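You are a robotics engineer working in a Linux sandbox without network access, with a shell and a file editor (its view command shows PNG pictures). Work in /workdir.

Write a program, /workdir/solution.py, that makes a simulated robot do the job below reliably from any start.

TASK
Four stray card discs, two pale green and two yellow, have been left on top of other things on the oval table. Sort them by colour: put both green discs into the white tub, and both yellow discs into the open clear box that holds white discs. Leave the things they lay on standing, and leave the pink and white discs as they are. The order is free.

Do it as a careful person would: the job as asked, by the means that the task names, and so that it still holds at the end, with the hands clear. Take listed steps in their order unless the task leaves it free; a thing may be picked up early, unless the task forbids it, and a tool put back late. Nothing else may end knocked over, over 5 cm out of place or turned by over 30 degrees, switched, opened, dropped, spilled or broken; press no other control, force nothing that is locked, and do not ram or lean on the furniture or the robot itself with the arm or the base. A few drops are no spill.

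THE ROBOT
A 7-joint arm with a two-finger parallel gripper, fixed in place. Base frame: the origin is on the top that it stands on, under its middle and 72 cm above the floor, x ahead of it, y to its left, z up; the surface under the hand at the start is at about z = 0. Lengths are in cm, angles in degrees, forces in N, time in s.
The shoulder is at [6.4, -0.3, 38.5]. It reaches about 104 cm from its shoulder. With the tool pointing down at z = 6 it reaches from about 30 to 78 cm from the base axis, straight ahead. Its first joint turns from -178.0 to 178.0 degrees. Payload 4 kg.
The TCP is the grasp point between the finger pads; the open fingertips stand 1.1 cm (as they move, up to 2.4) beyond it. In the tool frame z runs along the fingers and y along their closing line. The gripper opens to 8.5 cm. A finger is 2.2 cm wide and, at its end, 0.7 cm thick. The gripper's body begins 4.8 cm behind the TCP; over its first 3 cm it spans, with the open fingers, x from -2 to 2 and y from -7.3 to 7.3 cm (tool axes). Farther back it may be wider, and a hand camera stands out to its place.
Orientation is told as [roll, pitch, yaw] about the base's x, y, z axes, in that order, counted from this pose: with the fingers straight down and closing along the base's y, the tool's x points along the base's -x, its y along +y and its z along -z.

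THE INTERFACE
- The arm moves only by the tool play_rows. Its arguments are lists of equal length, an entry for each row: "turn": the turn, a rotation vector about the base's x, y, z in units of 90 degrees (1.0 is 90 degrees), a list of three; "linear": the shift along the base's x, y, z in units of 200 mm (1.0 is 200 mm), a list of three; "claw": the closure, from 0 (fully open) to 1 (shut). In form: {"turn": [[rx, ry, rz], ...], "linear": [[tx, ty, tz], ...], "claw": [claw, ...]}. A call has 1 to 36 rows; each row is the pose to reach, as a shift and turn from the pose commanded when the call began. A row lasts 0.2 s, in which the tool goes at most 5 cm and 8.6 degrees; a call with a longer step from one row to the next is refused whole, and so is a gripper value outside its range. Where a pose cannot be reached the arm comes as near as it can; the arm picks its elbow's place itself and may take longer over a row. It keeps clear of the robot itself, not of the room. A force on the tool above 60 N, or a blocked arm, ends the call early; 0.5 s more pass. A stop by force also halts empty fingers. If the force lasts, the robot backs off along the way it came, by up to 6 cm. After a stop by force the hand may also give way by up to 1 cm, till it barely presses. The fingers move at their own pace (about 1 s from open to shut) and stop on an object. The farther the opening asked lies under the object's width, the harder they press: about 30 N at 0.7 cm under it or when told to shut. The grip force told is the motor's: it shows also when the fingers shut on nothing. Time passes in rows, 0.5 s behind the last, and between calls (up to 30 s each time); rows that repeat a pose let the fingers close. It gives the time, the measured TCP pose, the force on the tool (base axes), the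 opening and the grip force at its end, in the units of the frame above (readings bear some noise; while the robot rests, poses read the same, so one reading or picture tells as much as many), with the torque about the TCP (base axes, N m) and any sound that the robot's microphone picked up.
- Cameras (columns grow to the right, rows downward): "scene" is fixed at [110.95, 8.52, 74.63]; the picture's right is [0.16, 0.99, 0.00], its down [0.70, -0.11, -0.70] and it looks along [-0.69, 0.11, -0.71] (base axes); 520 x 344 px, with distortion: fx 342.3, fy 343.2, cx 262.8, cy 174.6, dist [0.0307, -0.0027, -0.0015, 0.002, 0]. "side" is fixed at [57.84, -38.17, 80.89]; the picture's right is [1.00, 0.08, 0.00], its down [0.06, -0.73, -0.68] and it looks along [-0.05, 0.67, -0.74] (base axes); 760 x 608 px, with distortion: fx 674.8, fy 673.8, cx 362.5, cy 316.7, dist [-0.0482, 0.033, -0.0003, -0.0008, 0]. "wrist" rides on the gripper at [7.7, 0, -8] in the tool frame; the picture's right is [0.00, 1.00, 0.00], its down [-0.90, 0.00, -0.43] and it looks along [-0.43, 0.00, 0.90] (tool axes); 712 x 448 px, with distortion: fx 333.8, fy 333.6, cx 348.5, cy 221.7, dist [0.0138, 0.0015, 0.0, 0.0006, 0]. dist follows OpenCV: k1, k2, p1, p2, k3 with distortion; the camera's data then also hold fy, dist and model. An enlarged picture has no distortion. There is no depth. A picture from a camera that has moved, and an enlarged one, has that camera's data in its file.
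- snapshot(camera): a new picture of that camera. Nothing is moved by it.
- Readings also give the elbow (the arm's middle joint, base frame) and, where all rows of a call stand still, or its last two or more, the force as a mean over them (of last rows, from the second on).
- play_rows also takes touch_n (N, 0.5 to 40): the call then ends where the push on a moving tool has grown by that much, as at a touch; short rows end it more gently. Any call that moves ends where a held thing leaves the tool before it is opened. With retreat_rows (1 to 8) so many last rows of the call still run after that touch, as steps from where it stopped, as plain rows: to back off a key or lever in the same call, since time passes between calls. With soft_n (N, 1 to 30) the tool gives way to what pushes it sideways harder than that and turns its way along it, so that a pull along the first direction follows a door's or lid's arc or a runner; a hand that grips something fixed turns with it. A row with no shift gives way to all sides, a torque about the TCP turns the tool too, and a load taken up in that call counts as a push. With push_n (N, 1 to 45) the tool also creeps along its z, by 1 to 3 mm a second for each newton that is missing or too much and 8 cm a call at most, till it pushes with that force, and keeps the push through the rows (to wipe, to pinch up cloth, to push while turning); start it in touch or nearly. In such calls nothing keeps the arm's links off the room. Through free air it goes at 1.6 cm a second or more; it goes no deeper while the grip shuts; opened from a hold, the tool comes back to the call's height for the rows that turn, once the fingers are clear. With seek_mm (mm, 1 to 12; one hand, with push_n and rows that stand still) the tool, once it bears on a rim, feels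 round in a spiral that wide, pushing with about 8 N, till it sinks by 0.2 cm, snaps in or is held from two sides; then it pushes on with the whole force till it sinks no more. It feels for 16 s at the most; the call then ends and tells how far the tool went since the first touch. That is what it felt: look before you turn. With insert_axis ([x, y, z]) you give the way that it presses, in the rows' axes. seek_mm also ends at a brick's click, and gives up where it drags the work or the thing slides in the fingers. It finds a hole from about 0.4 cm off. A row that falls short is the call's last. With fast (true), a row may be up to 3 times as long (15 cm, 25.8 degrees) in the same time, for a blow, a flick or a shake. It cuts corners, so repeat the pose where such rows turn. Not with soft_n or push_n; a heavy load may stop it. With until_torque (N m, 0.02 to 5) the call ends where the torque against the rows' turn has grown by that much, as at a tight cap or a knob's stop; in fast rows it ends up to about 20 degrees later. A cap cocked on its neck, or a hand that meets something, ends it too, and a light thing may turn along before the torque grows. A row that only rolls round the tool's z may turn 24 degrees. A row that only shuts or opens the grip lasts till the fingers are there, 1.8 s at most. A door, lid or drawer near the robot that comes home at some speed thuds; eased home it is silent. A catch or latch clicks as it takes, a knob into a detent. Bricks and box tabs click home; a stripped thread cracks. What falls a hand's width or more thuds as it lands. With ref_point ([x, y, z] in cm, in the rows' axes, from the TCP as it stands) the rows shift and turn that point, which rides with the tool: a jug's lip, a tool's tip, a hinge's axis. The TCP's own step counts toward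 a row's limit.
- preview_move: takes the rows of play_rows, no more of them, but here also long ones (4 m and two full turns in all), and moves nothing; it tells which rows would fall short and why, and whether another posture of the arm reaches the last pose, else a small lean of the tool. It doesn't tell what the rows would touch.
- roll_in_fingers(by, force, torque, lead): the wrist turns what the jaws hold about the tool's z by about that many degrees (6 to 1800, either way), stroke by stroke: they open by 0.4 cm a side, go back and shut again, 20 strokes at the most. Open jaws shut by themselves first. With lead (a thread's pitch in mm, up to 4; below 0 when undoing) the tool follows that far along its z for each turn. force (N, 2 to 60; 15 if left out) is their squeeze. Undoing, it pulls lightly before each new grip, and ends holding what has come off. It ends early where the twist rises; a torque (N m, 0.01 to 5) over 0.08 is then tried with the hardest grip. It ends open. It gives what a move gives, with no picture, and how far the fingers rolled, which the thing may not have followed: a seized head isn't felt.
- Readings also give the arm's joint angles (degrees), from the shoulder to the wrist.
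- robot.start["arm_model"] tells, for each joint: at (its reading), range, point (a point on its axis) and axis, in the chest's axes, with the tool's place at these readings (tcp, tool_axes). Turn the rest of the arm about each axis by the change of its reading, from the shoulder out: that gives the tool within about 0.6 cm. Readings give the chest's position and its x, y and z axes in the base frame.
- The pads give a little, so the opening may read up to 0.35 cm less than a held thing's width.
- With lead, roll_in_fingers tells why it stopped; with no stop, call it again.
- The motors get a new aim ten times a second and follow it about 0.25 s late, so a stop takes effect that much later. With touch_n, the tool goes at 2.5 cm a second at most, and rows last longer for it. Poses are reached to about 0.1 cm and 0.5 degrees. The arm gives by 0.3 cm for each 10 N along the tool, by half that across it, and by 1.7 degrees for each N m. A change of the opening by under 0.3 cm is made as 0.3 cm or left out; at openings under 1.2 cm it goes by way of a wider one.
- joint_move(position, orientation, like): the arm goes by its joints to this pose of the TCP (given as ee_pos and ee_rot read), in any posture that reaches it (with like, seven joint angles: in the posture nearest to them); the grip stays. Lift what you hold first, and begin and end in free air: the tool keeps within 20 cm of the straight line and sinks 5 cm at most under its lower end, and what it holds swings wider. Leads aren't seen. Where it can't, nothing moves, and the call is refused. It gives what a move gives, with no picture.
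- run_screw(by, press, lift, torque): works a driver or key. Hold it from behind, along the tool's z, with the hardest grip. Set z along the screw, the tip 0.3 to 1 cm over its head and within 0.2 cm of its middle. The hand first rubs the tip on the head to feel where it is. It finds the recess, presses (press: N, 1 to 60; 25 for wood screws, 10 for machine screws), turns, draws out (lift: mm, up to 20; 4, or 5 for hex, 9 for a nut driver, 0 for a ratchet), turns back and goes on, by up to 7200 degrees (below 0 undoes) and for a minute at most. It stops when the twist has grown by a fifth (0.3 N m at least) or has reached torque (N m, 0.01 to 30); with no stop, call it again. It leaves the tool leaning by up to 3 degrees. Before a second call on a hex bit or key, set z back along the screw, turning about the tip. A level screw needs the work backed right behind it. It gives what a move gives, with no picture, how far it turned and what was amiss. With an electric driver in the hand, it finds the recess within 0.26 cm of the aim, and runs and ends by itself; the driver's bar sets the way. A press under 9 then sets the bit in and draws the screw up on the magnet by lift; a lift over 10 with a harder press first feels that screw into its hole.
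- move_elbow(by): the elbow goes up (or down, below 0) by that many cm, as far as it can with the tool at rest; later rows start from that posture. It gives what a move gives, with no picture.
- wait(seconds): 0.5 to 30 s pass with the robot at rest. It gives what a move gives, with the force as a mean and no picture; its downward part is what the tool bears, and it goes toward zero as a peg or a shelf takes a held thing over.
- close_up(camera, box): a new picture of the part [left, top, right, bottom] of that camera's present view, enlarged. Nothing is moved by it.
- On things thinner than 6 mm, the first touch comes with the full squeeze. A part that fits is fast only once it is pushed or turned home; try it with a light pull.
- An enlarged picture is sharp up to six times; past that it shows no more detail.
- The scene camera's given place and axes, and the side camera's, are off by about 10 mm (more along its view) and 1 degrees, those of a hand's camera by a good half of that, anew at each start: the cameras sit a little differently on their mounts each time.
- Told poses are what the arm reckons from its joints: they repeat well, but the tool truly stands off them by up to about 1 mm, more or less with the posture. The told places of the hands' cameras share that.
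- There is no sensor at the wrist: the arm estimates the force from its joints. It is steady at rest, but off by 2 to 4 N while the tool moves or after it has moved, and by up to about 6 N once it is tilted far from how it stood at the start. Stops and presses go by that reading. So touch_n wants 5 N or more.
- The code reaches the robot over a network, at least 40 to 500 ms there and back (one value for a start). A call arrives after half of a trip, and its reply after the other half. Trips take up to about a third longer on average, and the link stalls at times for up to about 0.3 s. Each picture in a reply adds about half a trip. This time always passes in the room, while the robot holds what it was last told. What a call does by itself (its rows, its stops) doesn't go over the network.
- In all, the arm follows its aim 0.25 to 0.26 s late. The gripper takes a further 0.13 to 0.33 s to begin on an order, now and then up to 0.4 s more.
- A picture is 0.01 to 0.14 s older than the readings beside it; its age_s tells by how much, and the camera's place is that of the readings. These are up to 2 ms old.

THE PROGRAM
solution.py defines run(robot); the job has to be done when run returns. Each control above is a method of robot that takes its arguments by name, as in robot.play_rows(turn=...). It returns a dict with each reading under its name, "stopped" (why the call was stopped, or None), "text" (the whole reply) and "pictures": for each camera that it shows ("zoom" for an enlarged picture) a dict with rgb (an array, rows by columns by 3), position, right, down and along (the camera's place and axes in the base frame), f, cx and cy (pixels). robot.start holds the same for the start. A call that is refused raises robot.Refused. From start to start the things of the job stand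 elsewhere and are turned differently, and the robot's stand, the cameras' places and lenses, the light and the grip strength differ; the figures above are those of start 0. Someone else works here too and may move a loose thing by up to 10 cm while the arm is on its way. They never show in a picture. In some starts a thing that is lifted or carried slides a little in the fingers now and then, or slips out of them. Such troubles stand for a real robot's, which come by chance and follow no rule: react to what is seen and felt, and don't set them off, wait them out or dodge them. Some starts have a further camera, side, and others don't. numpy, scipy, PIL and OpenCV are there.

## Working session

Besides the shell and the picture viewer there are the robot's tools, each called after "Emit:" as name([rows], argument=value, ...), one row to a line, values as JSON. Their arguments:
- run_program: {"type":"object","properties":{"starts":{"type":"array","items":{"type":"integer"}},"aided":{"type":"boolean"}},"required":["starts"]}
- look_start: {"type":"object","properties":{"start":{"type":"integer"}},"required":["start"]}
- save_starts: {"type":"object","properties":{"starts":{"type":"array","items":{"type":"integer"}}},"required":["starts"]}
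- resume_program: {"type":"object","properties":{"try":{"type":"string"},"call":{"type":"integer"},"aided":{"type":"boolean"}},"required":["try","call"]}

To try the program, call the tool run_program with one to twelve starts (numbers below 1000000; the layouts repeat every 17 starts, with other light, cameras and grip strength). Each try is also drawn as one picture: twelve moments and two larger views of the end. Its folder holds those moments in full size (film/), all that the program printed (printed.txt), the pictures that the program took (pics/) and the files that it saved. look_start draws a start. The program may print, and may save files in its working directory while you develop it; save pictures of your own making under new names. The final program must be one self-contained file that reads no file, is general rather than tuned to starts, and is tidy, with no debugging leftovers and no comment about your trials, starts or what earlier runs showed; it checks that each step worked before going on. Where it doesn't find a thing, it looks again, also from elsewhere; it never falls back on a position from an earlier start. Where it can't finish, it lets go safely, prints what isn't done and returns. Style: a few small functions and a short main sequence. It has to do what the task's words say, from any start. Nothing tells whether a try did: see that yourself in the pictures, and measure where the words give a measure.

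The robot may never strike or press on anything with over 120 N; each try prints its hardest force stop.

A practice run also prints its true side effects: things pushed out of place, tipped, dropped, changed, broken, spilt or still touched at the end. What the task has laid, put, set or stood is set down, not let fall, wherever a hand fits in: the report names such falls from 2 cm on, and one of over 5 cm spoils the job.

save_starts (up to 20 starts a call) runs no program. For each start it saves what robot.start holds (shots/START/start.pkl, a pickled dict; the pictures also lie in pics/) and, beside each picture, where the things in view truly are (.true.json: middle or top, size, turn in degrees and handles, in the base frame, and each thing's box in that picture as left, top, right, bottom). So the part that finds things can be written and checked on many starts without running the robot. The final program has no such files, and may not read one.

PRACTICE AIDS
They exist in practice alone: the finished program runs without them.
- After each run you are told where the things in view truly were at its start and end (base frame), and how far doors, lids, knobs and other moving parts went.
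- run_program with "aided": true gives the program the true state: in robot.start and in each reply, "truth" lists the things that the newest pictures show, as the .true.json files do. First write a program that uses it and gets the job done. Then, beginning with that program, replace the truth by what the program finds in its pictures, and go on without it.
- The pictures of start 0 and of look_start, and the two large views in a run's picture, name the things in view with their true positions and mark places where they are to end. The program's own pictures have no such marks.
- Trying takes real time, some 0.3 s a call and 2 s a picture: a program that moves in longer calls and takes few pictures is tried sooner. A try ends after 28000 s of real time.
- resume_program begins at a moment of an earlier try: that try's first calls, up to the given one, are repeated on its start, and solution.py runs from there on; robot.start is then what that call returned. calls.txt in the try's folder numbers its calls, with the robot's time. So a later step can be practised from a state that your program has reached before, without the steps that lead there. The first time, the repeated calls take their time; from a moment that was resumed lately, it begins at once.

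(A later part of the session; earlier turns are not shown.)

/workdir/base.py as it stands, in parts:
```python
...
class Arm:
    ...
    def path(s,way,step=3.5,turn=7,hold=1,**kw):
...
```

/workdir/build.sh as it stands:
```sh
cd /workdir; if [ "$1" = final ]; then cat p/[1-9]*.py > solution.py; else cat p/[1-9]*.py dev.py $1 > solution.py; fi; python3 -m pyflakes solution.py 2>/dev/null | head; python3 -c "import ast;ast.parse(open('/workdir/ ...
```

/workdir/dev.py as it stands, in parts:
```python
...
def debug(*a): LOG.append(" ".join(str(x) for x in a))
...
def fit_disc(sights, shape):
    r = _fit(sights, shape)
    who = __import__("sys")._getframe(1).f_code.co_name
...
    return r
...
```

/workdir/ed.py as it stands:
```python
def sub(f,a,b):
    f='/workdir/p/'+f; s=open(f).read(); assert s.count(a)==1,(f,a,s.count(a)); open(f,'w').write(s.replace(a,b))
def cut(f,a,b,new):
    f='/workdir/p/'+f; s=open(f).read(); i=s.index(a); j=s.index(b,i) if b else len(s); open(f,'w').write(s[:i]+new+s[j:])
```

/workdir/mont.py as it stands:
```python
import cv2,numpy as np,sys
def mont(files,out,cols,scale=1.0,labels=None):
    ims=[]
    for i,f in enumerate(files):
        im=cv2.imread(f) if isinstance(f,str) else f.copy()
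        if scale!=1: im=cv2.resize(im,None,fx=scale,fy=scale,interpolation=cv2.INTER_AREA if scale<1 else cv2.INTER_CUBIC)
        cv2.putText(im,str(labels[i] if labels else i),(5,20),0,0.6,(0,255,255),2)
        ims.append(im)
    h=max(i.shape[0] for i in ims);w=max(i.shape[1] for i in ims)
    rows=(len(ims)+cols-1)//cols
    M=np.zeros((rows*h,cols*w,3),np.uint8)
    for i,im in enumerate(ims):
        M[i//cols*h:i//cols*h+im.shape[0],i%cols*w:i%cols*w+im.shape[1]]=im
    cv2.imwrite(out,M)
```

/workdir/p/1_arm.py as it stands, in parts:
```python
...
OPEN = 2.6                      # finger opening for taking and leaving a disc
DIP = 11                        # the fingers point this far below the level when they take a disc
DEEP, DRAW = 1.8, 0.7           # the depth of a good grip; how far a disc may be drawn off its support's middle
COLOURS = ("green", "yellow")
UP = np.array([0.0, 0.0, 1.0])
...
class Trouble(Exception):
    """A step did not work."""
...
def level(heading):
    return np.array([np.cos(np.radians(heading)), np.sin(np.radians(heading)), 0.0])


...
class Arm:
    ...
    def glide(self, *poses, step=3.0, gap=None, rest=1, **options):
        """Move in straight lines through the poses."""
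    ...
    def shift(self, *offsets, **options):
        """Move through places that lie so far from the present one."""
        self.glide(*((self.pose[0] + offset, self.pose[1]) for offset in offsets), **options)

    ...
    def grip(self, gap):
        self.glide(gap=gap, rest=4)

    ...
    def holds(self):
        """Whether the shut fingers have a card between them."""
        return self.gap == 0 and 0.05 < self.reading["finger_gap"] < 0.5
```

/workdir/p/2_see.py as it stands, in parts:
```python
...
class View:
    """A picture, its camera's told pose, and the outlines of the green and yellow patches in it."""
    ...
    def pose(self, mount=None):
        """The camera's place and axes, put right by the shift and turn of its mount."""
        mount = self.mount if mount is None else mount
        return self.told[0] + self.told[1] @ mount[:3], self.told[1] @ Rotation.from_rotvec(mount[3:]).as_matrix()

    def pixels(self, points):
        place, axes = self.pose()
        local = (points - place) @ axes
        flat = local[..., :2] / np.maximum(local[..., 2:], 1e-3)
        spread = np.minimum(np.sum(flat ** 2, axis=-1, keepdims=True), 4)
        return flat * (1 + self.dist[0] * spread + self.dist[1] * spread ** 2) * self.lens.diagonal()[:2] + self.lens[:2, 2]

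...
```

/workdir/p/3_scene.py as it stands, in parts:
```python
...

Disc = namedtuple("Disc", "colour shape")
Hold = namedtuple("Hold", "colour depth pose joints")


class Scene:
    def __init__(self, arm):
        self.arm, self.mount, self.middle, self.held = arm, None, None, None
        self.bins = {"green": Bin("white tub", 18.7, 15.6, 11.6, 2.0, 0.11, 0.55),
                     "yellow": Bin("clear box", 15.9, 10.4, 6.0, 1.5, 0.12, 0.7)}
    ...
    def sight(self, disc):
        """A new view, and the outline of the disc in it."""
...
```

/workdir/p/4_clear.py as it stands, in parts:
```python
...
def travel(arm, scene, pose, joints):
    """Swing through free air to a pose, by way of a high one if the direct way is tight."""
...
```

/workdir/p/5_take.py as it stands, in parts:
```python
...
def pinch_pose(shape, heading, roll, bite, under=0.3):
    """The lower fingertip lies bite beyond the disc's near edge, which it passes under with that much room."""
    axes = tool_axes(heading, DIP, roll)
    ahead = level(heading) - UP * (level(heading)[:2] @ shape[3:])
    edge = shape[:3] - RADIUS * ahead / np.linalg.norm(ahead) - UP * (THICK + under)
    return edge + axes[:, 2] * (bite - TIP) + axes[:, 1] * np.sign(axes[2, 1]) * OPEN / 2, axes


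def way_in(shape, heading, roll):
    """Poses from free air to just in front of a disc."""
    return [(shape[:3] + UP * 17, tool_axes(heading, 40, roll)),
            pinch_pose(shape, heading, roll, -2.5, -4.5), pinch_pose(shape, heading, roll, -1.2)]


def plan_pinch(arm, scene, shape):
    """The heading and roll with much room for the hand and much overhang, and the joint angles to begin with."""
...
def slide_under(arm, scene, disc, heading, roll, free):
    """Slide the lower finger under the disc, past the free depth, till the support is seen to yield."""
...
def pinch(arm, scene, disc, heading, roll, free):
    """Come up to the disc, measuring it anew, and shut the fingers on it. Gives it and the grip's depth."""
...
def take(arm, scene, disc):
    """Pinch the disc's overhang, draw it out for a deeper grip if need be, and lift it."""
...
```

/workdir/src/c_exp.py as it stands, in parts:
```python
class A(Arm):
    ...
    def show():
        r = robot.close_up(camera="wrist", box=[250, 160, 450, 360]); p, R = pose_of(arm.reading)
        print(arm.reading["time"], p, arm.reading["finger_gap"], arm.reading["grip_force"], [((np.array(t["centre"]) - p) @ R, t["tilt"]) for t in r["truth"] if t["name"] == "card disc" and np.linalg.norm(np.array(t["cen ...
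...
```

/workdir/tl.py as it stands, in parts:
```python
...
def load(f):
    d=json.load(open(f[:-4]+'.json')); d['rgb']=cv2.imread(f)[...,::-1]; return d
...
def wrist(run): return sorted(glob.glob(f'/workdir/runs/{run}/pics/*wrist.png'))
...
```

```bash
cd /workdir && cat p/5_take.py p/6_lay.py p/9_run.py dev.py ed.py show.sh
```

```text
# ---------------------------------------------------------------- taking a disc

def pinch_pose(shape, heading, roll, bite, under=0.3):
    """The lower fingertip lies bite beyond the disc's near edge, which it passes under with that much room."""
    axes = tool_axes(heading, DIP, roll)
    ahead = level(heading) - UP * (level(heading)[:2] @ shape[3:])
    edge = shape[:3] - RADIUS * ahead / np.linalg.norm(ahead) - UP * (THICK + under)
    return edge + axes[:, 2] * (bite - TIP) + axes[:, 1] * np.sign(axes[2, 1]) * OPEN / 2, axes


def way_in(shape, heading, roll):
    """Poses from free air to just in front of a disc."""
    return [(shape[:3] + UP * 17, tool_axes(heading, 40, roll)),
            pinch_pose(shape, heading, roll, -2.5, -4.5), pinch_pose(shape, heading, roll, -1.2)]


def plan_pinch(arm, scene, shape):
    """The heading and roll with much room for the hand and much overhang, and the joint angles to begin with."""
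    support = scene.support_of(shape[:3])
    options = []
    for swerve, roll in itertools.product(range(-60, 61, 10), (90, 270)):
        heading = arm.bearing(shape[:3]) + swerve
        poses = way_in(shape, heading, roll) + [pinch_pose(shape, heading, roll, DEEP)]
        room = room_along(scene, poses, support)
        overhang = (support - shape[:3]) @ level(heading)
        if room > 0.3:
            options.append((min(room, 1.5) + 2 * overhang - abs(swerve - 5) / 30, heading, roll, poses))
    for _, heading, roll, poses in sorted(options, key=lambda o: -o[0]):
        joints = follow(arm, poses)
        if joints and clearance(scene, arm_balls(arm, joints[1]), support) > 0.3:
            return heading, roll, joints[0]
    raise Trouble("there is no room to reach a disc")


def slide_under(arm, scene, disc, heading, roll, free):
    """Slide the lower finger under the disc, past the free depth, till the support is seen to yield."""
    def progress(bite):
        arm.glide(pinch_pose(disc.shape, heading, roll, bite), step=0.3)
        return fit_disc([scene.sight(disc)], disc.shape)[0][:3] @ level(heading)

    before = progress(free - 0.2)
    for bite in np.arange(min(free + 0.2, DEEP), DEEP + 0.01, 0.2):
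        pushed = progress(bite) - before
        if pushed > 0.14:
            break
    return bite - max(pushed, 0)


def pinch(arm, scene, disc, heading, roll, free):
    """Come up to the disc, measuring it anew, and shut the fingers on it. Gives it and the grip's depth."""
    sights = []
    for stage in (1, 2):
        arm.glide(way_in(disc.shape, heading, roll)[stage], step=1.5)
        sights.append(scene.sight(disc))
        disc = disc._replace(shape=fit_disc(sights, disc.shape)[0])
    depth = slide_under(arm, scene, disc, heading, roll, free)
    arm.grip(0)
    if not arm.holds():
        arm.grip(OPEN)
        raise Trouble(f"the fingers missed a {disc.colour} disc")
    return disc, depth


def take(arm, scene, disc):
    """Pinch the disc's overhang, draw it out for a deeper grip if need be, and lift it."""
    heading, roll, joints = plan_pinch(arm, scene, disc.shape)
    support, ahead = scene.support_of(disc.shape[:3]), level(heading)
    arm.grip(OPEN)
    travel(arm, scene, way_in(disc.shape, heading, roll)[0], joints)
    scene.sight(disc)
    disc, depth = pinch(arm, scene, disc, heading, roll, 0.2)
    draw = min(DEEP + 0.1 - depth, DRAW - (support - disc.shape[:3]) @ ahead)
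    if draw > 0.4:
        arm.shift(UP * 0.7, UP * 0.7 - ahead * draw, UP * 0.35 - ahead * draw, step=0.3)
        arm.grip(OPEN)
        arm.shift(-UP * 0.4, -UP * 0.4 - 2 * arm.pose[1][:, 2], step=0.5)
        drawn = disc._replace(shape=disc.shape - np.r_[ahead * draw, 0, 0])
        disc, depth = pinch(arm, scene, drawn, heading, roll, depth + draw - 0.2)
    scene.held = Hold(disc.colour, depth, arm.pose, arm.joints)
    arm.shift(UP * 0.7, UP * 1.4, UP * (18 - arm.pose[0][2]), step=1.5)


def put_back(arm, scene):
    """Return the held disc to where it was taken from."""
    place, axes = scene.held.pose
    above = np.r_[place[:2], 18], axes
    travel(arm, scene, above, arm.inverse(above, scene.held.joints))
    arm.glide((place + UP * 2, axes), step=1.5)
    arm.feel((place + UP * 0.35, axes))
    arm.grip(OPEN)
    arm.shift(-UP * 0.4, step=0.5)

# ---------------------------------------------------------------- laying it down

def lay_poses(foot, reach, heading, roll, dip, last_dip, height):
    """Over the bin; the disc standing on foot; the lower fingertip at height, behind the leaning disc; out again."""
    axes, last_axes = tool_axes(heading, dip, roll), tool_axes(heading, last_dip, roll)
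    stand = foot + UP * 0.3 - axes[:, 2] * reach
    tip = foot - level(heading) * (np.sqrt(4 * RADIUS ** 2 - height ** 2) + 0.6) + UP * height
    low = tip - last_axes[:, 2] * TIP + np.cross(last_axes[:, 2], level(heading + 90)) * OPEN / 2
    return [(np.r_[stand[:2], 25], axes), (stand, axes), (low, last_axes), (np.r_[low[:2], 24], last_axes)]


def plan_laying(arm, scene, bin_, depth):
    """Poses that let the disc down as low as the bin's walls allow, and the joint angles to begin with."""
    reach = TIP + 2 * RADIUS - depth
    ring = np.linspace(0, 2 * np.pi, 12, endpoint=False)
    card = np.c_[RADIUS * np.sin(ring), 0 * ring, reach - RADIUS + RADIUS * np.cos(ring), 0 * ring]
    yaw = np.degrees(np.arctan2(bin_.axes[1, 0], bin_.axes[0, 0]))
    options = []
    for skew, roll, dips, ahead, aside, height in itertools.product(
            (-30, -15, 0, 15, 30, 150, 165, 180, 195, 210), (90, 270), ((50, 55), (62, 70), (74, 80), (76, 90)),
            (3.5, 4.5, 5.5, 6.5), (-1.5, 0, 1.5), (2, 3, 4)):
        foot = bin_.on_floor(*(level(skew) * ahead + level(skew + 90) * aside)[:2])
        poses = lay_poses(foot, reach, yaw + skew, roll, *dips, height)
        balls = np.vstack([balls_at(poses[1], card), balls_at(poses[1]), balls_at(poses[2])])
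        room = np.min(bin_.wall_distance(balls[:, :3]) - balls[:, 3])
        if room > 0.5:
            options.append((min(room, 1.1) - 0.15 * height - dips[0] / 400, poses))
    for _, poses in sorted(options, key=lambda o: -o[0]):
        joints = room_along(scene, poses) > 0.5 and follow(arm, poses)
        if joints:
            return poses, joints[0]
    raise Trouble(f"there is no room to reach into the {bin_.name}")


def lay(arm, scene):
    """Stand the held disc on its edge in its bin, then let it down along the lower finger."""
    colour, bin_ = scene.held.colour, scene.bins[scene.held.colour]
    (over, stand, low, out), joints = plan_laying(arm, scene, bin_, scene.held.depth)
    travel(arm, scene, over, joints)
    if not bin_.in_place(scene.look()):
        raise Trouble(f"the {bin_.name} is no longer where it was")
    arm.glide((stand[0] + UP * 2, stand[1]), step=1.5, rest=0)
    arm.feel(stand)
    if not arm.holds():
        raise Trouble(f"a {colour} disc slipped out of the fingers")
    arm.grip(OPEN)
    arm.glide(low, step=0.6)
    arm.glide(out, step=2)
    if not scene.shows_in_bin(colour):
        raise Trouble(f"no {colour} disc shows in the {bin_.name}")
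    scene.wanted[colour] -= 1


# ---------------------------------------------------------------- the job

def next_disc(arm, scene):
    """The rightmost of the stray discs whose bin has been found, or None."""
    discs = [d for d in scene.strays if scene.bins[d.colour].rim is not None
             and scene.support_of(d.shape[:3]) is not None]
    return min(discs, key=lambda d: arm.bearing(d.shape[:3]), default=None)


def finish(arm, scene):
    """Leave the hand empty and clear, and tell what is not done."""
    if arm.holds():
        with contextlib.suppress(Trouble):
            put_back(arm, scene)
        back_off(arm)
    for colour, count in scene.wanted.items():
        if count > 0:
            print(f"Not done: {count} {colour} disc(s) not laid in the {scene.bins[colour].name}.")


def run(robot):
    arm = Arm(robot)
    scene = Scene(arm)
    for _ in range(12):
        try:
            scene.survey()
            if not arm.holds():
                disc = next_disc(arm, scene)
                if disc is None:
                    break
                take(arm, scene, disc)
            lay(arm, scene)
        except Trouble as trouble:
            print(f"Trouble: {trouble}.")
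            back_off(arm)
    finish(arm, scene)


# ---- development only
np.set_printoptions(precision=2, suppress=True, linewidth=170)
LOG = []; LAST = [0]
def debug(*a): LOG.append(" ".join(str(x) for x in a))
def _short(x):
    if isinstance(x, (float, np.floating)): return "%.2f" % x
    if isinstance(x, np.ndarray): return str(x) if x.size < 8 else ""
    if isinstance(x, (tuple, list)): return "(" + " ".join(_short(y) for y in x[:4]) + ")"
    return str(x) if isinstance(x, (int, str, bool, type(None))) else ""
def _wrap(owner, name, after=None):
    f = getattr(owner, name) if owner else globals()[name]
    def g(*a, **k):
        try: r = f(*a, **k)
        except Trouble as e:
            debug(name, "TROUBLE", e); raise
        debug(*(after(a, r) if after else (name, _short(r)))); return r
    setattr(owner, name, g) if owner else globals().__setitem__(name, g)
_wrap(Arm, "arrive", lambda a, r: ("  t%.1f" % a[0].reading["time"], a[0].pose[0], a[0].reading["contact_force"], a[0].reading["finger_gap"], a[0].joints.round()))
for _n in ("calibrate", "plan_pinch", "slide_under", "take"): _wrap(None, _n)
_wrap(Bin, "locate", lambda a, r: ("  locate" if r else "LOCATE", a[0].name, r, a[0].rim))
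_wrap(Bin, "in_place")
_wrap(Scene, "survey", lambda a, r: ("survey", *[d.shape[:3] for d in a[0].strays]))
_wrap(Scene, "shows_in_bin"); _wrap(Arm, "feel")
_look = Scene.look
def _look2(self):
    r = self.arm.robot.snapshot(camera="wrist"); pic = r["pictures"]["wrist"]
    if "truth" in r:
        L = ([(t["centre"], t.get("tilt")) for t in r["truth"] if t["name"] == "card disc" and np.linalg.norm(np.array(t["centre"]) - self.arm.pose[0]) < 9 and t["centre"][2] > 0.45])
        if L and L != LAST[0]: debug("TRUTH", L); LAST[0] = L
    return View(pic) if self.mount is None else View(pic, self.mount)
Scene.look = _look2
_fit = fit_disc
def fit_disc(sights, shape):
    r = _fit(sights, shape)
    who = __import__("sys")._getframe(1).f_code.co_name
    if who == "pinch" and len(sights) > 1: debug("fit_disc", r[0], "%.2f" % r[1])
    if who == "progress": debug("  prog %.2f" % ((r[0] - shape)[:2] @ level(__import__("sys")._getframe(1).f_locals["heading"])[:2]))
    return r
_ls = least_squares
def least_squares(f, x, **k):
    r = _ls(f, x, **k)
    return r
_run = run
def run(robot):
    try: _run(robot)
    finally: open("log.txt", "w").write("\n".join(LOG))
def sub(f,a,b):
    f='/workdir/p/'+f; s=open(f).read(); assert s.count(a)==1,(f,a,s.count(a)); open(f,'w').write(s.replace(a,b))
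def cut(f,a,b,new):
    f='/workdir/p/'+f; s=open(f).read(); i=s.index(a); j=s.index(b,i) if b else len(s); open(f,'w').write(s[:i]+new+s[j:])
grep -v "^  t" /workdir/runs/$1/log.txt | cut -c1-${2:-100} | awk '/^  prog/{printf " %s",$2;next}{printf "\n%s",$0}'; echo
```

```bash
cd /workdir && cat x0.py && cat tl.py | head -70 && ls runs | tail -30 | tr '\n' ' ' && python3 - <<'E'
import json
t=json.load(open('shots/0/pics/000_side.true.json')) if __import__('os').path.exists('shots/0/pics/000_side.true.json') else None
import glob
if t is None: t=json.load(open(glob.glob('shots/*/pics/*side*.true.json')[0]))
t=t if isinstance(t,list) else t.get('things',t)
for x in t:
    if x['name']!='card disc': print({k:v for k,v in x.items() if k not in('box',)})
E
```

```text
def tip_pose(point, heading, dip, roll, gap):
    axes = tool_axes(heading, dip, roll)
    return point - axes[:, 2] * TIP + np.cross(axes[:, 2], level(heading + 90)) * gap / 2, axes
def truth(arm, near, cam="wrist", tag=""):
    r = arm.robot.snapshot(camera=cam)
    ds = sorted([t for t in r["truth"] if t["name"] == "card disc"], key=lambda t: np.linalg.norm(np.array(t["centre"]) - near))
    print(tag, arm.pose[0], arm.reading["contact_force"], arm.reading["finger_gap"], [(t["centre"], t.get("tilt")) for t in ds[:2]])
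    return np.array(ds[0]["centre"], float)
def setup(robot, pk=None):
    arm = Arm(robot); scene = Scene(arm)
    sh = np.array([-3.5, -3.55, 0])
    scene.supports = list(np.array([[56.9,47.8,9.86],[59.7,35.7,6.76],[68.2,28,7.16],[79.2,22.7,6.36]]) + sh)
    b=scene.bins['green']; b.rim,b.axes=np.array([33.3,44.6,11.6])+sh,turn(UP,57)
    b=scene.bins['yellow']; b.rim,b.axes=np.array([60.45,-1.1,6.4])+sh,turn([-.84,.54,0],5.5)@turn(UP,-39)
    return arm, scene
def thing(arm, name):
    r = arm.robot.snapshot(camera="scene")
    return [t["centre"] for t in r["truth"] if name in t["name"]]
def zoom(arm, point, half=45):
    v = View(arm.robot.snapshot(camera="wrist")["pictures"]["wrist"]); x, y = v.pixels(point).round().astype(int).tolist()
    z = arm.robot.close_up(camera="wrist", box=[x - half, y - half * 2 // 3, x + half, y + half * 2 // 3])["pictures"]["zoom"]["rgb"]
    ZS.append(cv2.resize(z[..., ::-1], (450, 300))); n = len(ZS) + len(ZS) % 2
    L = ZS + [ZS[0] * 0] * (n - len(ZS))
    cv2.imwrite("z.png", np.clip((np.vstack([np.hstack(L[i:i + 2]) for i in range(0, n, 2)]) / 255.) ** 0.6 * 255, 0, 255).astype(np.uint8))
ZS = []
import glob, json, cv2, time, sys, pickle
for _f in sorted(glob.glob('/workdir/p/[1-8]*.py')): exec(open(_f).read())
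from mont import mont
np.set_printoptions(precision=2, suppress=True, linewidth=170)
def load(f):
    d=json.load(open(f[:-4]+'.json')); d['rgb']=cv2.imread(f)[...,::-1]; return d
def drawn(f,box=None,z=2,mount=np.zeros(6)):
    v=View(load(f),mount); im=cv2.imread(f); x0,y0,x1,y1=box or (0,0,im.shape[1],im.shape[0])
    im=cv2.resize(im[y0:y1,x0:x1],None,fx=z,fy=z,interpolation=cv2.INTER_CUBIC)
    for c,o in v.outlines.items():
        for r in o:
            for p in v.pixels(v.pose()[0]+r@v.pose()[1].T): cv2.circle(im,(int((p[0]-x0+.5)*z),int((p[1]-y0+.5)*z)),1,(0,0,255) if c=='green' else (255,0,0),-1)
    return im
def wrist(run): return sorted(glob.glob(f'/workdir/runs/{run}/pics/*wrist.png'))
SH={0:(0,0),1:(-7.05,0),2:(-3.5,-3.55)}
LAY={s:0 for s in (0,3,6,9)}|{s:1 for s in (1,4,7,10,12,14)}|{s:2 for s in (2,5,8,11,13,15,16)}
def true_discs(s): return np.array([[56.9,47.8,9.86],[59.7,35.7,6.76],[68.2,28,7.16],[79.2,22.7,6.36]])+[*SH[LAY[s]],0]
class FakeRobot:
    def __init__(s,n): s.start=pickle.load(open(f'/workdir/shots/{n}/start.pkl','rb'))
def true_scene(n):
    arm=Arm(FakeRobot(n)); sc=Scene(arm); sh=np.array([*SH[LAY[n]],0])
    sc.supports=list(true_discs(n))
    b=sc.bins['green']; b.rim,b.axes=np.array([33.3,44.6,11.6])+sh,turn(UP,57)
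    b=sc.bins['yellow']; b.rim,b.axes=np.array([60.45,-1.1,6.4])+sh,turn([-.84,.54,0],5.5)@turn(UP,-39)
    return arm,sc

def topdown(v,x0=15,x1=92,y0=-20,y1=65,z=0,s=9,gam=0.6):
    xs=np.arange(x1,x0,-1/s); ys=np.arange(y1,y0,-1/s)
    g=np.stack(np.meshgrid(xs,ys,z,indexing='ij'),-1)[:,:,0]; px=v.pixels(g).astype(np.float32)
    im=cv2.remap(v.rgb[...,::-1].copy(),px[...,0],px[...,1],cv2.INTER_LINEAR); im=(255*(im/255)**gam).clip(0,255).astype(np.uint8)
    for x in range(-(-x0//10)*10,x1,10):
        for y in range(-(-y0//10)*10,y1,10):
            c=(int((y1-y)*s),int((x1-x)*s)); cv2.drawMarker(im,c,(0,255,255),0,6); cv2.putText(im,f'{x},{y}',(c[0]+2,c[1]-2),0,0.3,(0,255,255))
    return im
LAY={s:LAY[s%17] for s in range(5000)}
def runs_all():
    R={}
    for r in sorted(glob.glob('/workdir/runs/008_*')+glob.glob('/workdir/runs/014_*')+glob.glob('/workdir/runs/026_*')): R[int(r.split('start')[1])]=r.split('/')[-1]
    return R
013_start8 014_start13 014_start14 014_start15 014_start16 014_start17 014_start18 015_start8 016_start8 017_start8 018_start8 019_start8 020_start8 021_start8 022_start8 023_start8 024_start8 025_start8 026_start19 026_start20 026_start21 026_start22 026_start23 026_start24 026_start25 026_start26 026_start27 026_start28 026_start29 026_start30 {'name': 'purple-seal clip box', 'centre': [60.3, -1.3, 3.4], 'size': [15.9, 10.4, 6.0], 'yaw': -39.0, 'tilt': 5, 'foot_top_z': [-0.1, 6.9]}
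{'name': 'storage tub', 'centre': [33.3, 44.6, 5.8], 'size': [15.6, 18.7, 11.6], 'yaw': -32.0, 'tilt': 0, 'foot_top_z': [0.0, 11.6]}
{'name': 'glue stick cap', 'centre': [56.9, 47.8, 8.3], 'size': [2.5, 2.5, 2.9], 'yaw': -45.0, 'tilt': 0, 'foot_top_z': [6.8, 9.7]}
```

View /workdir/start0/pics/000_side.png

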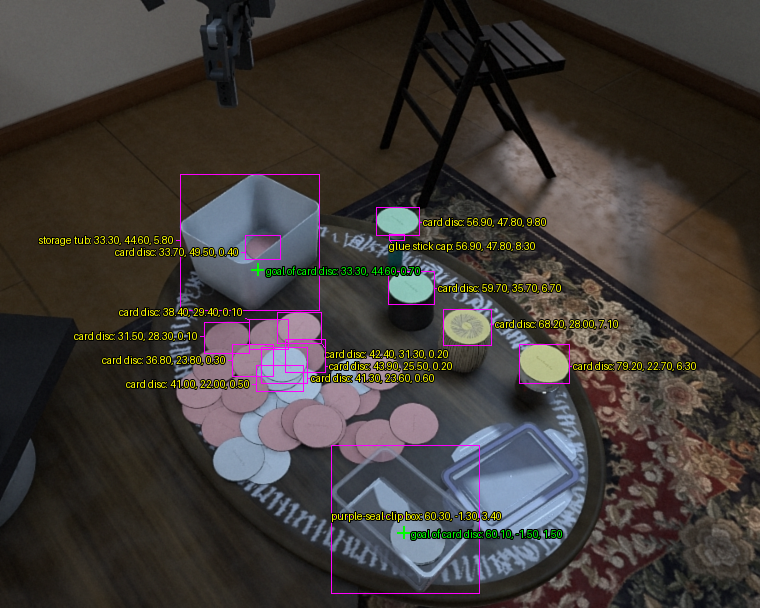

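```bash
cd /workdir && cat runs/026_start20/calls.txt | head -5; sh show.sh 026_start20 110 | head -60; grep -n "" runs/026_start20/calls.txt | sed -n 14,75p | cut -c1-60 | awk '{printf "%s | ", $0} NR%3==0{print ""}'
```

```text
1 1.4 s play_rows
2 9.4 s joint_move
3 9.6 s snapshot
4 11.9 s joint_move
5 12.1 s snapshot

calibrate [ 0.09  0.14  0.2  -0.01  0.01  0.  ]
  locate white tub True [33.3  44.63 11.49]
  locate clear box True [60.4  -1.05  6.51]
survey [56.87 47.78  9.91] [59.75 35.76  6.82] [79.21 22.68  6.47] [68.25 27.99  7.21]
plan_pinch (27.21 90 [  2.3   50.77 -17.88  86.82  13.85  -4.54  95.24])
TRUTH [([79.2, 22.7, 6.3], 0)]
fit_disc [79.13 22.64  6.42 -0.    0.01] 0.99 0.09 0.10 0.12 0.14
TRUTH [([79.4, 22.8, 6.3], 0)] 0.37
slide_under 0.71
TRUTH [([79.0, 22.5, 6.3], 0)]
fit_disc [78.96 22.49  6.41 -0.    0.01] 1.00 0.09
TRUTH [([79.1, 22.6, 6.3], 0)] 0.22
TRUTH [([79.3, 22.6, 6.3], 0)] 0.40
slide_under 1.21
take None
TRUTH [([57.4, 1.3, 20.4], 77)]
in_place 
feel False
shows_in_bin True
  locate white tub True [33.33 44.64 11.43]
  locate clear box True [60.39 -1.05  6.54]
survey [56.94 47.82  9.8 ] [59.79 35.77  6.75] [68.26 27.98  7.2 ]
plan_pinch (34.19 90 [  7.92  42.56 -16.3  104.72  14.   -14.65  93.87])
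TRUTH [([68.2, 28.0, 7.1], 0)]
fit_disc [68.22 27.96  7.17 -0.    0.  ] 1.00 0.04
TRUTH [([68.3, 28.0, 7.1], 0)] 0.05
TRUTH [([68.4, 28.1, 7.1], 0)] 0.26
slide_under 0.39
TRUTH [([67.9, 27.7, 7.1], 0)]
fit_disc [67.86 27.71  7.18 -0.    0.  ] 0.99 0.03 0.12
TRUTH [([68.1, 27.8, 7.1], 0)] 0.30
slide_under 0.98
take None
TRUTH [([57.4, 1.3, 20.3], 77)]
in_place 
feel False
shows_in_bin True
  locate white tub True [33.35 44.56 11.59]
  locate clear box True [60.37 -1.07  6.78]
survey [56.91 47.8   9.83] [59.76 35.76  6.8 ]
plan_pinch (43.62 90 [ 17.    40.13 -15.4  112.17  13.82 -19.87  93.97])
TRUTH [([59.7, 35.7, 6.7], 0)]
fit_disc [59.68 35.71  6.8   0.    0.  ] 1.00 0.07 0.08
TRUTH [([59.8, 35.8, 6.7], 0)] 0.11
TRUTH [([59.9, 35.9, 6.7], 0)] 0.31
slide_under 0.56
TRUTH [([59.5, 35.5, 6.7], 0)]
fit_disc [59.5  35.51  6.79 -0.    0.  ] 1.00 -0.01 0.03
TRUTH [([59.6, 35.6, 6.7], 0)] 0.17
slide_under 1.20
take None
TRUTH [([36.1, 47.6, 20.4], 77)]
in_place 
feel False
shows_in_bin True
  locate white tub True [33.3  44.57 11.53]
  locate clear box True [60.36 -1.05  6.62]
survey [56.93 47.83  9.75]
plan_pinch (53.19 270 [ 26.06  41.29 -18.29 100.59  13.96  -8.97 -86.21])
14:14 43.9 s joint_move | 15:15 44.1 s snapshot | 16:16 49.9 s play_rows | 
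17:17 55.8 s joint_move | 18:18 56.0 s snapshot | 19:19 58.9 s play_rows | 
20:20 59.0 s snapshot | 21:21 60.8 s play_rows | 22:22 60.9 s snapshot | 
23:23 62.7 s play_rows | 24:24 62.8 s snapshot | 25:25 64.2 s play_rows | 
26:26 64.3 s snapshot | 27:27 65.5 s play_rows | 28:28 65.6 s snapshot | 
29:29 66.8 s play_rows | 30:30 66.9 s snapshot | 31:31 68.1 s play_rows | 
32:32 68.2 s snapshot | 33:33 70.3 s play_rows | 34:34 72.8 s play_rows | 
35:35 74.8 s play_rows | 36:36 76.7 s play_rows | 37:37 78.4 s play_rows | 
38:38 78.5 s snapshot | 39:39 80.5 s play_rows | 40:40 80.6 s snapshot | 
41:41 83.3 s play_rows | 42:42 83.4 s snapshot | 43:43 84.8 s play_rows | 
44:44 84.9 s snapshot | 45:45 86.1 s play_rows | 46:46 86.2 s snapshot | 
47:47 88.6 s play_rows | 48:48 91.3 s play_rows | 49:49 98.5 s joint_move | 
50:50 104.8 s joint_move | 51:51 105.2 s snapshot | 52:52 108.0 s play_rows | 
53:53 110.2 s play_rows | 54:54 112.4 s play_rows | 55:55 115.2 s play_rows | 
56:56 118.0 s play_rows | 57:57 118.2 s snapshot | 58:58 120.7 s play_rows | 
59:59 127.2 s joint_move | 60:60 127.4 s snapshot | 61:61 129.7 s joint_move | 
62:62 129.8 s snapshot | 63:63 132.2 s joint_move | 64:64 132.3 s snapshot | 
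65:65 137.8 s play_rows | 66:66 143.3 s joint_move | 67:67 143.4 s snapshot | 
68:68 146.2 s play_rows | 69:69 146.4 s snapshot | 70:70 148.1 s play_rows | 
71:71 148.3 s snapshot | 72:72 150.0 s play_rows | 73:73 150.2 s snapshot | 
74:74 151.6 s play_rows | 75:75 151.7 s snapshot | 
```

```bash
cd /workdir && python3 - <<'E'
from tl import *
W=wrist('026_start20'); print(len(W))
ims=[]
for f in W:
    v=View(load(f)); p=v.pixels(np.array([68.2,28,4.])); d=np.linalg.norm(v.pose()[0]-[68.2,28,4])
    if d<26 and 60<p[0]<650 and 40<p[1]<400: 
        ims.append((f,p,d))
print([(f[-14:-10],round(d)) for f,p,d in ims])
out=[]
for f,p,d in ims[::3][:8]:
    im=cv2.imread(f); im=cv2.copyMakeBorder(im,150,150,150,150,0); x,y=p.astype(int)+150; h=int(2300/d)
    out.append(cv2.resize(((im[y-h:y+h,x-h:x+h]/255.)**.55*255).astype(np.uint8),(250,250)))
while len(out)<8: out.append(out[0]*0)
cv2.imwrite('m1.png',np.vstack([np.hstack(out[:4]),np.hstack(out[4:8])]))
E
```

```text
76
[('/091', 21), ('/093', 18), ('/095', 17), ('/097', 16), ('/099', 16), ('/107', 22), ('/109', 18), ('/111', 16), ('/113', 16), ('/115', 16), ('/146', 25), ('/148', 25), ('/150', 24), ('/152', 24), ('/154', 24), ('/163', 26), ('/165', 24), ('/168', 24)]
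```

View /workdir/m1.png

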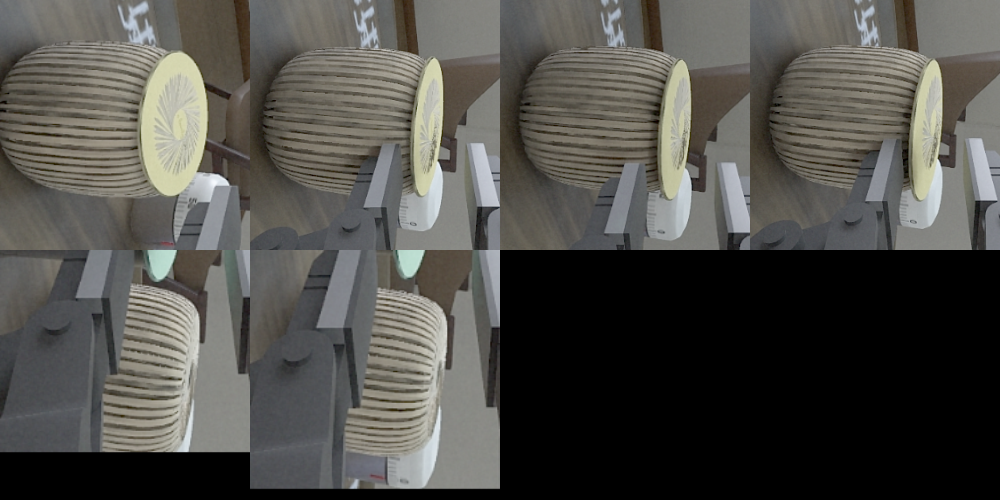

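```bash
cd /workdir && python3 - <<'E'
from ed import *
sub('1_arm.py','DEEP, DRAW = 1.8, 0.7           # the depth of a good grip; how far a disc may be drawn off its support\'s middle',
 'DEEP, DRAW = 2.6, 0.7           # the depth of a good grip; how far a disc is drawn off its support at a time')
cut('5_take.py','def take(arm','def put_back','''def take(arm, scene, disc):
    """Pinch the disc's overhang, draw it out step by step for a deeper grip, and lift it."""
    heading, roll, joints = plan_pinch(arm, scene, disc.shape)
    ahead = level(heading)
    arm.grip(OPEN)
    travel(arm, scene, way_in(disc.shape, heading, roll)[0], joints)
    scene.sight(disc)
    disc, depth = pinch(arm, scene, disc, heading, roll, 0.2)
    for _ in range(4):
        draw = min(DEEP + 0.1 - depth, DRAW)
        if draw < 0.4:
            break
        arm.shift(UP * 0.7, UP * 0.7 - ahead * draw, UP * 0.35 - ahead * draw, step=0.3)
        arm.grip(OPEN)
        arm.shift(-UP * 0.4, -UP * 0.4 - (depth + 1) * arm.pose[1][:, 2], step=0.5)
        drawn = disc._replace(shape=disc.shape - np.r_[ahead * draw, 0, 0])
        disc, depth = pinch(arm, scene, drawn, heading, roll, depth + draw - 0.2)
    scene.held = Hold(disc.colour, depth, arm.pose, arm.joints)
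    arm.shift(UP * 0.7, UP * 1.4, UP * (18 - arm.pose[0][2]), step=1.5)


''')
E
sh build.sh
```

```text
786 solution.py
```

Emit:
run_program(starts=[20], aided=true)

```text
start 20: the program ran to its end; ended at 454 s after 279 calls; force stops 0; side effects: none; picture: runs/027_start20/film.png
truly, at the start (base frame, cm): card disc middle [79.2, 22.7, 6.3], turned -45.0 degrees; purple-seal clip box middle [60.3, -1.3, 3.4], turned -39.0 degrees; card disc middle [68.2, 28.0, 7.1], turned -45.0 degrees; card disc middle [59.7, 35.7, 6.7], turned -45.0 degrees; storage tub middle [33.3, 44.6, 5.8], turned -32.0 degrees; card disc middle [56.9, 47.8, 9.8], turned -45.0 degrees; ball of twine middle [68.2, 28.0, 3.5], turned -45.0 degrees; card disc middle [55.8, 23.7, 0.3], turned -126.0 degrees; card disc middle [61.4, 15.0, 0.2], turned -90.0 degrees; card disc middle [52.8, 19.1, 0.1], turned -180.0 degrees; card disc middle [56.7, 11.7, 0.2], turned 63.0 degrees; card disc middle [52.1, 22.4, 0.2], turned -82.0 degrees; card disc middle [50.0, 17.7, 0.3], turned 47.0 degrees; card disc middle [54.5, 11.3, 0.1], turned 36.0 degrees; card disc middle [47.9, 13.0, 0.7], turned -178.0 degrees; card disc middle [48.4, 13.1, 0.6], turned -75.0 degrees
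truly, at the end (base frame, cm): card disc middle [74.5, 19.0, 0.1], turned -44.0 degrees; purple-seal clip box middle [60.3, -1.3, 3.4], turned -39.0 degrees; card disc middle [59.1, 0.4, 1.1], turned 75.0 degrees; card disc middle [33.8, 46.7, 0.5], turned -64.0 degrees; storage tub middle [33.3, 44.6, 5.8], turned -32.0 degrees; card disc middle [34.1, 46.2, 0.7], turned 125.0 degrees; glue stick cap middle [56.6, 47.4, 8.3], turned -45.0 degrees
truly, parts that move: dial turns from 0 (shut) to 355 (open) degrees: 0 at the start, 0 to 0.3 on the way, 0 at the end; purple lid two-dot clip turns from 90 (shut) to 0 (open) degrees: -5 at the start, -5 to -5 on the way, -5 at the end; purple lid one-dot clip turns from 90 (shut) to 0 (open) degrees: -4 at the start, -4 to -4 on the way, -4 at the end; purple lid four-dot clip turns from 90 (shut) to 0 (open) degrees: 6 at the start, 6 to 6 on the way, 6 at the end; purple lid three-dot clip turns from 90 (shut) to 0 (open) degrees: 12 at the start, 12 to 12 on the way, 12 at the end
Trouble: a yellow disc is no longer where it was.
Not done: 1 yellow disc(s) not laid in the clear box.
```

```bash
cd /workdir && sh show.sh 027_start20 90 | grep -v "locate\|in_place\|feel\|shows_in" | sed 's/TRUTH \[(\[/T /; s/\])//; s/fit_disc/F/' | tr '\n' '|' | sed 's/survey/\nsurvey/g; s/slide_under \([0-9.]*\)/SU \1\n/g'
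```

```text
|calibrate [ 0.08  0.15  0.24 -0.01  0.01  0.01]|
survey [56.88 47.73  9.96] [59.74 35.74  6.85] [79.17 22.66  6.48] [68.23 27.97  7.22]|plan_pinch (37.20 90 [-10.76  56.57 -36.13  83.    26.42   3.05 102.15|T 79.2, 22.7, 6.3], 0)]|F [79.25 22.69  6.32 -0.    0.  ] 1.00 -0.03 -0.03 0.08|T 79.4, 22.8, 6.3], 0)] 0.21|SU 0.56
|T 78.9, 22.3, 6.3], 0)]|F [78.8  22.32  6.37  0.    0.  ] 1.00 0.05 0.09|T 78.9, 22.4, 6.3], 0)] 0.19|T 79.1, 22.5, 6.3], 0)] 0.34|SU 1.38
|T 78.6, 22.1, 6.3], 0)]|F [78.5  22.11  6.39  0.    0.  ] 0.97 0.11|T 78.7, 22.2, 6.3], 0)] 0.20|T 78.8, 22.2, 6.3], 0)] 0.36|SU 2.02
|take TROUBLE a yellow disc is no longer where it was|
survey [56.94 47.78  9.83] [59.77 35.74  6.79] [74.57 18.91  0.17] [68.26 27.96  7.18]|plan_pinch (34.18 90 [  7.91  42.58 -16.28 104.74  14.   -14.68  93.88|T 68.2, 28.0, 7.1], 0)]|F [68.26 27.94  7.17 -0.    0.  ] 1.00 0.02|T 68.3, 28.0, 7.1], 0)] 0.09|T 68.5, 28.1, 7.1], 0)] 0.32|SU 0.30
|T 67.9, 27.7, 7.1], 0)]|F [67.88 27.69  7.2  -0.    0.  ] 1.00 0.07 0.06|T 68.0, 27.8, 7.1], 0)] 0.23|SU 1.03
|T 67.5, 27.4, 7.0], 10)]|F [67.51 27.44  7.13 -0.14 -0.1 ] 1.00 -0.02|T 67.7, 27.6, 7.0], 10)] 0.30|SU 1.41
|T 67.2, 27.2, 7.0], 10)]|F [67.19 27.17  7.14 -0.14 -0.09] 0.96|T 67.3, 27.3, 7.0], 10)] 0.18|T 67.6, 27.4, 7.0], 10)] 0.53|SU 1.76
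|F [67.13 27.03  7.05 -0.15 -0.1 ] 0.91|T 67.4, 27.2, 7.0], 10)] 0.31|T 67.6, 27.4, 7.0], 10)] 0.57|SU 2.19
|take None|T 57.3, 1.2, 21.3], 76)]|
survey [56.92 47.77  9.88] [59.77 35.76  6.79] [74.61 18.93  0.08]|plan_pinch (43.62 90 [ 17.01  40.16 -15.39 112.15  13.81 -19.87  93.97|T 59.7, 35.7, 6.7], 0)]|F [59.68 35.72  6.84  0.    0.  ] 1.00 0.10 0.12 0.13|T 59.9, 35.9, 6.7], 0)] 0.29|SU 0.61
|T 59.4, 35.4, 6.7], 0)]|F [59.33 35.42  6.8   0.    0.  ] 0.99 0.09|T 59.4, 35.5, 6.7], 0)] 0.16|T 59.6, 35.6, 6.7], 0)] 0.31|SU 1.29
|T 59.1, 35.1, 6.7], 0)]|F [59.   35.09  6.82  0.    0.  ] 1.00 0.11 0.13|T 59.2, 35.3, 6.7], 0)] 0.30|SU 1.99
|T 58.8, 34.8, 6.7], 0)]|F [58.86 34.85  6.75 -0.   -0.  ] 1.00 -0.08|T 58.8, 34.9, 6.7], 0)] 0.05|SU 2.48
|take None|T 36.0, 47.6, 21.7], 77)]|
survey [56.89 47.74  9.97] [74.43 18.97  0.38]|plan_pinch (53.17 270 [ 25.92  40.99 -18.41 100.7   13.98  -8.77 -86.27|T 56.9, 47.8, 9.8], 0)]|F [56.85 47.67 10.08  0.    0.01] 1.00 0.18 0.17 0.17 0.18 0.18 0.17 0.19 0.21 0.17 0.18 0.17 0.21|T 57.0, 47.8, 9.8], 1)] 0.29|SU 2.49
|take None|T 36.2, 47.3, 21.7], 104)]|
survey [74.54 18.92  0.23]|
```

```bash
cd /workdir && python3 - <<'E'
from ed import *
sub('1_arm.py','DEEP, DRAW = 2.6, 0.7           # the depth of a good grip; how far a disc is drawn off its support at a time',
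 'FAIR, DEEP = 2.0, 2.7           # the depths of a sufficient and of a full grip on a disc')
sub('5_take.py','[pinch_pose(shape, heading, roll, DEEP)]','[pinch_pose(shape, heading, roll, FAIR)]')
cut('5_take.py','def slide_under','def put_back','''def slide_under(arm, scene, disc, heading, roll, bite):
    """Slide the lower finger that far under the disc. Tells how far the disc is seen to have gone ahead."""
    arm.glide(pinch_pose(disc.shape, heading, roll, bite), step=0.3)
    return (fit_disc([scene.sight(disc)], disc.shape)[0] - disc.shape)[:3] @ level(heading)


def shut_on(arm, disc):
    arm.grip(0)
    if not arm.holds():
        arm.grip(OPEN)
        raise Trouble(f"the fingers missed a {disc.colour} disc")


def pinch(arm, scene, disc, heading, roll):
    """Come up to the disc, measuring it anew, go in till its support yields and shut the fingers on it."""
    sights = []
    for stage in (1, 2):
        arm.glide(way_in(disc.shape, heading, roll)[stage], step=1.5)
        sights.append(scene.sight(disc))
        disc = disc._replace(shape=fit_disc(sights, disc.shape)[0])
    before = slide_under(arm, scene, disc, heading, roll, 0)
    for bite in np.arange(0.4, FAIR + 0.1, 0.2):
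        pushed = max(slide_under(arm, scene, disc, heading, roll, bite) - before, 0)
        if pushed > 0.14:
            break
    shut_on(arm, disc)
    return disc.moved(level(heading) * pushed), bite - pushed


def draw_out(arm, scene, disc, heading, roll, depth, draw):
    """Set the pinched disc back on its support and take a deeper grip; the lower finger stays under it."""
    back = -level(heading) * draw
    arm.shift(UP * 0.7, UP * 0.7 + back, UP * 0.35 + back, step=0.3)
    arm.grip(OPEN)
    disc = disc.moved(back)
    arm.glide(pinch_pose(disc.shape, heading, roll, depth), step=0.3, rest=0)
    pushed = max(slide_under(arm, scene, disc, heading, roll, depth + draw), 0)
    shut_on(arm, disc)
    return disc.moved(level(heading) * pushed), depth + draw - pushed


def take(arm, scene, disc):
    """Pinch the disc's overhang, deepen a shallow grip, and lift the disc."""
    heading, roll, joints = plan_pinch(arm, scene, disc.shape)
    arm.grip(OPEN)
    travel(arm, scene, way_in(disc.shape, heading, roll)[0], joints)
    scene.sight(disc)
    disc, depth = pinch(arm, scene, disc, heading, roll)
    for most in (0.7, 1.7, 1.0):
        if depth < FAIR - 0.15:
            disc, depth = draw_out(arm, scene, disc, heading, roll, depth, min(DEEP - depth, most))
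    scene.held = Hold(disc.colour, depth, arm.pose, arm.joints)
    arm.shift(UP * 0.7, UP * 1.4, UP * (18 - arm.pose[0][2]), step=1.5)


''')
sub('3_scene.py','''Disc = namedtuple("Disc", "colour shape")
Hold = namedtuple("Hold", "colour depth pose joints")
''','''Hold = namedtuple("Hold", "colour depth pose joints")


class Disc(namedtuple("Disc", "colour shape")):
    def moved(self, shift):
        return Disc(self.colour, self.shape + np.r_[shift, 0, 0])
''')
s=open('dev.py').read()
s=s.replace('"plan_pinch", "slide_under", "take"','"plan_pinch", "pinch", "draw_out", "take"')
s=s.replace('''    if who == "progress": debug("  prog %.2f" % ((r[0] - shape)[:2] @ level(__import__("sys")._getframe(1).f_locals["heading"])[:2]))''','''    if who == "slide_under": debug("  prog %.2f" % ((r[0] - shape)[:2] @ level(__import__("sys")._getframe(1).f_locals["heading"])[:2]))''')
s=s.replace('who == "pinch"','who == "pinch"')
open('dev.py','w').write(s)
open('show2.sh','w').write('''sh /workdir/show.sh $1 90 | grep -v "locate\\|in_place\\|feel False\\|shows_in_bin True\\|calibrate\\|^take None" | sed 's/TRUTH \\[(\\[/T /; s/\\])//; s/fit_disc/F/; s/(() ()//; s/plan_pinch (\\([-0-9]*\\)\\.[0-9]* \\([0-9]*\\).*/P \\1 \\2/; s/)\\]//; s/, /,/g' | tr '\\n' '|' | sed 's/survey/\\nsurvey/g'; echo\n''')
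E
sh build.sh
```

```text
795 solution.py
```

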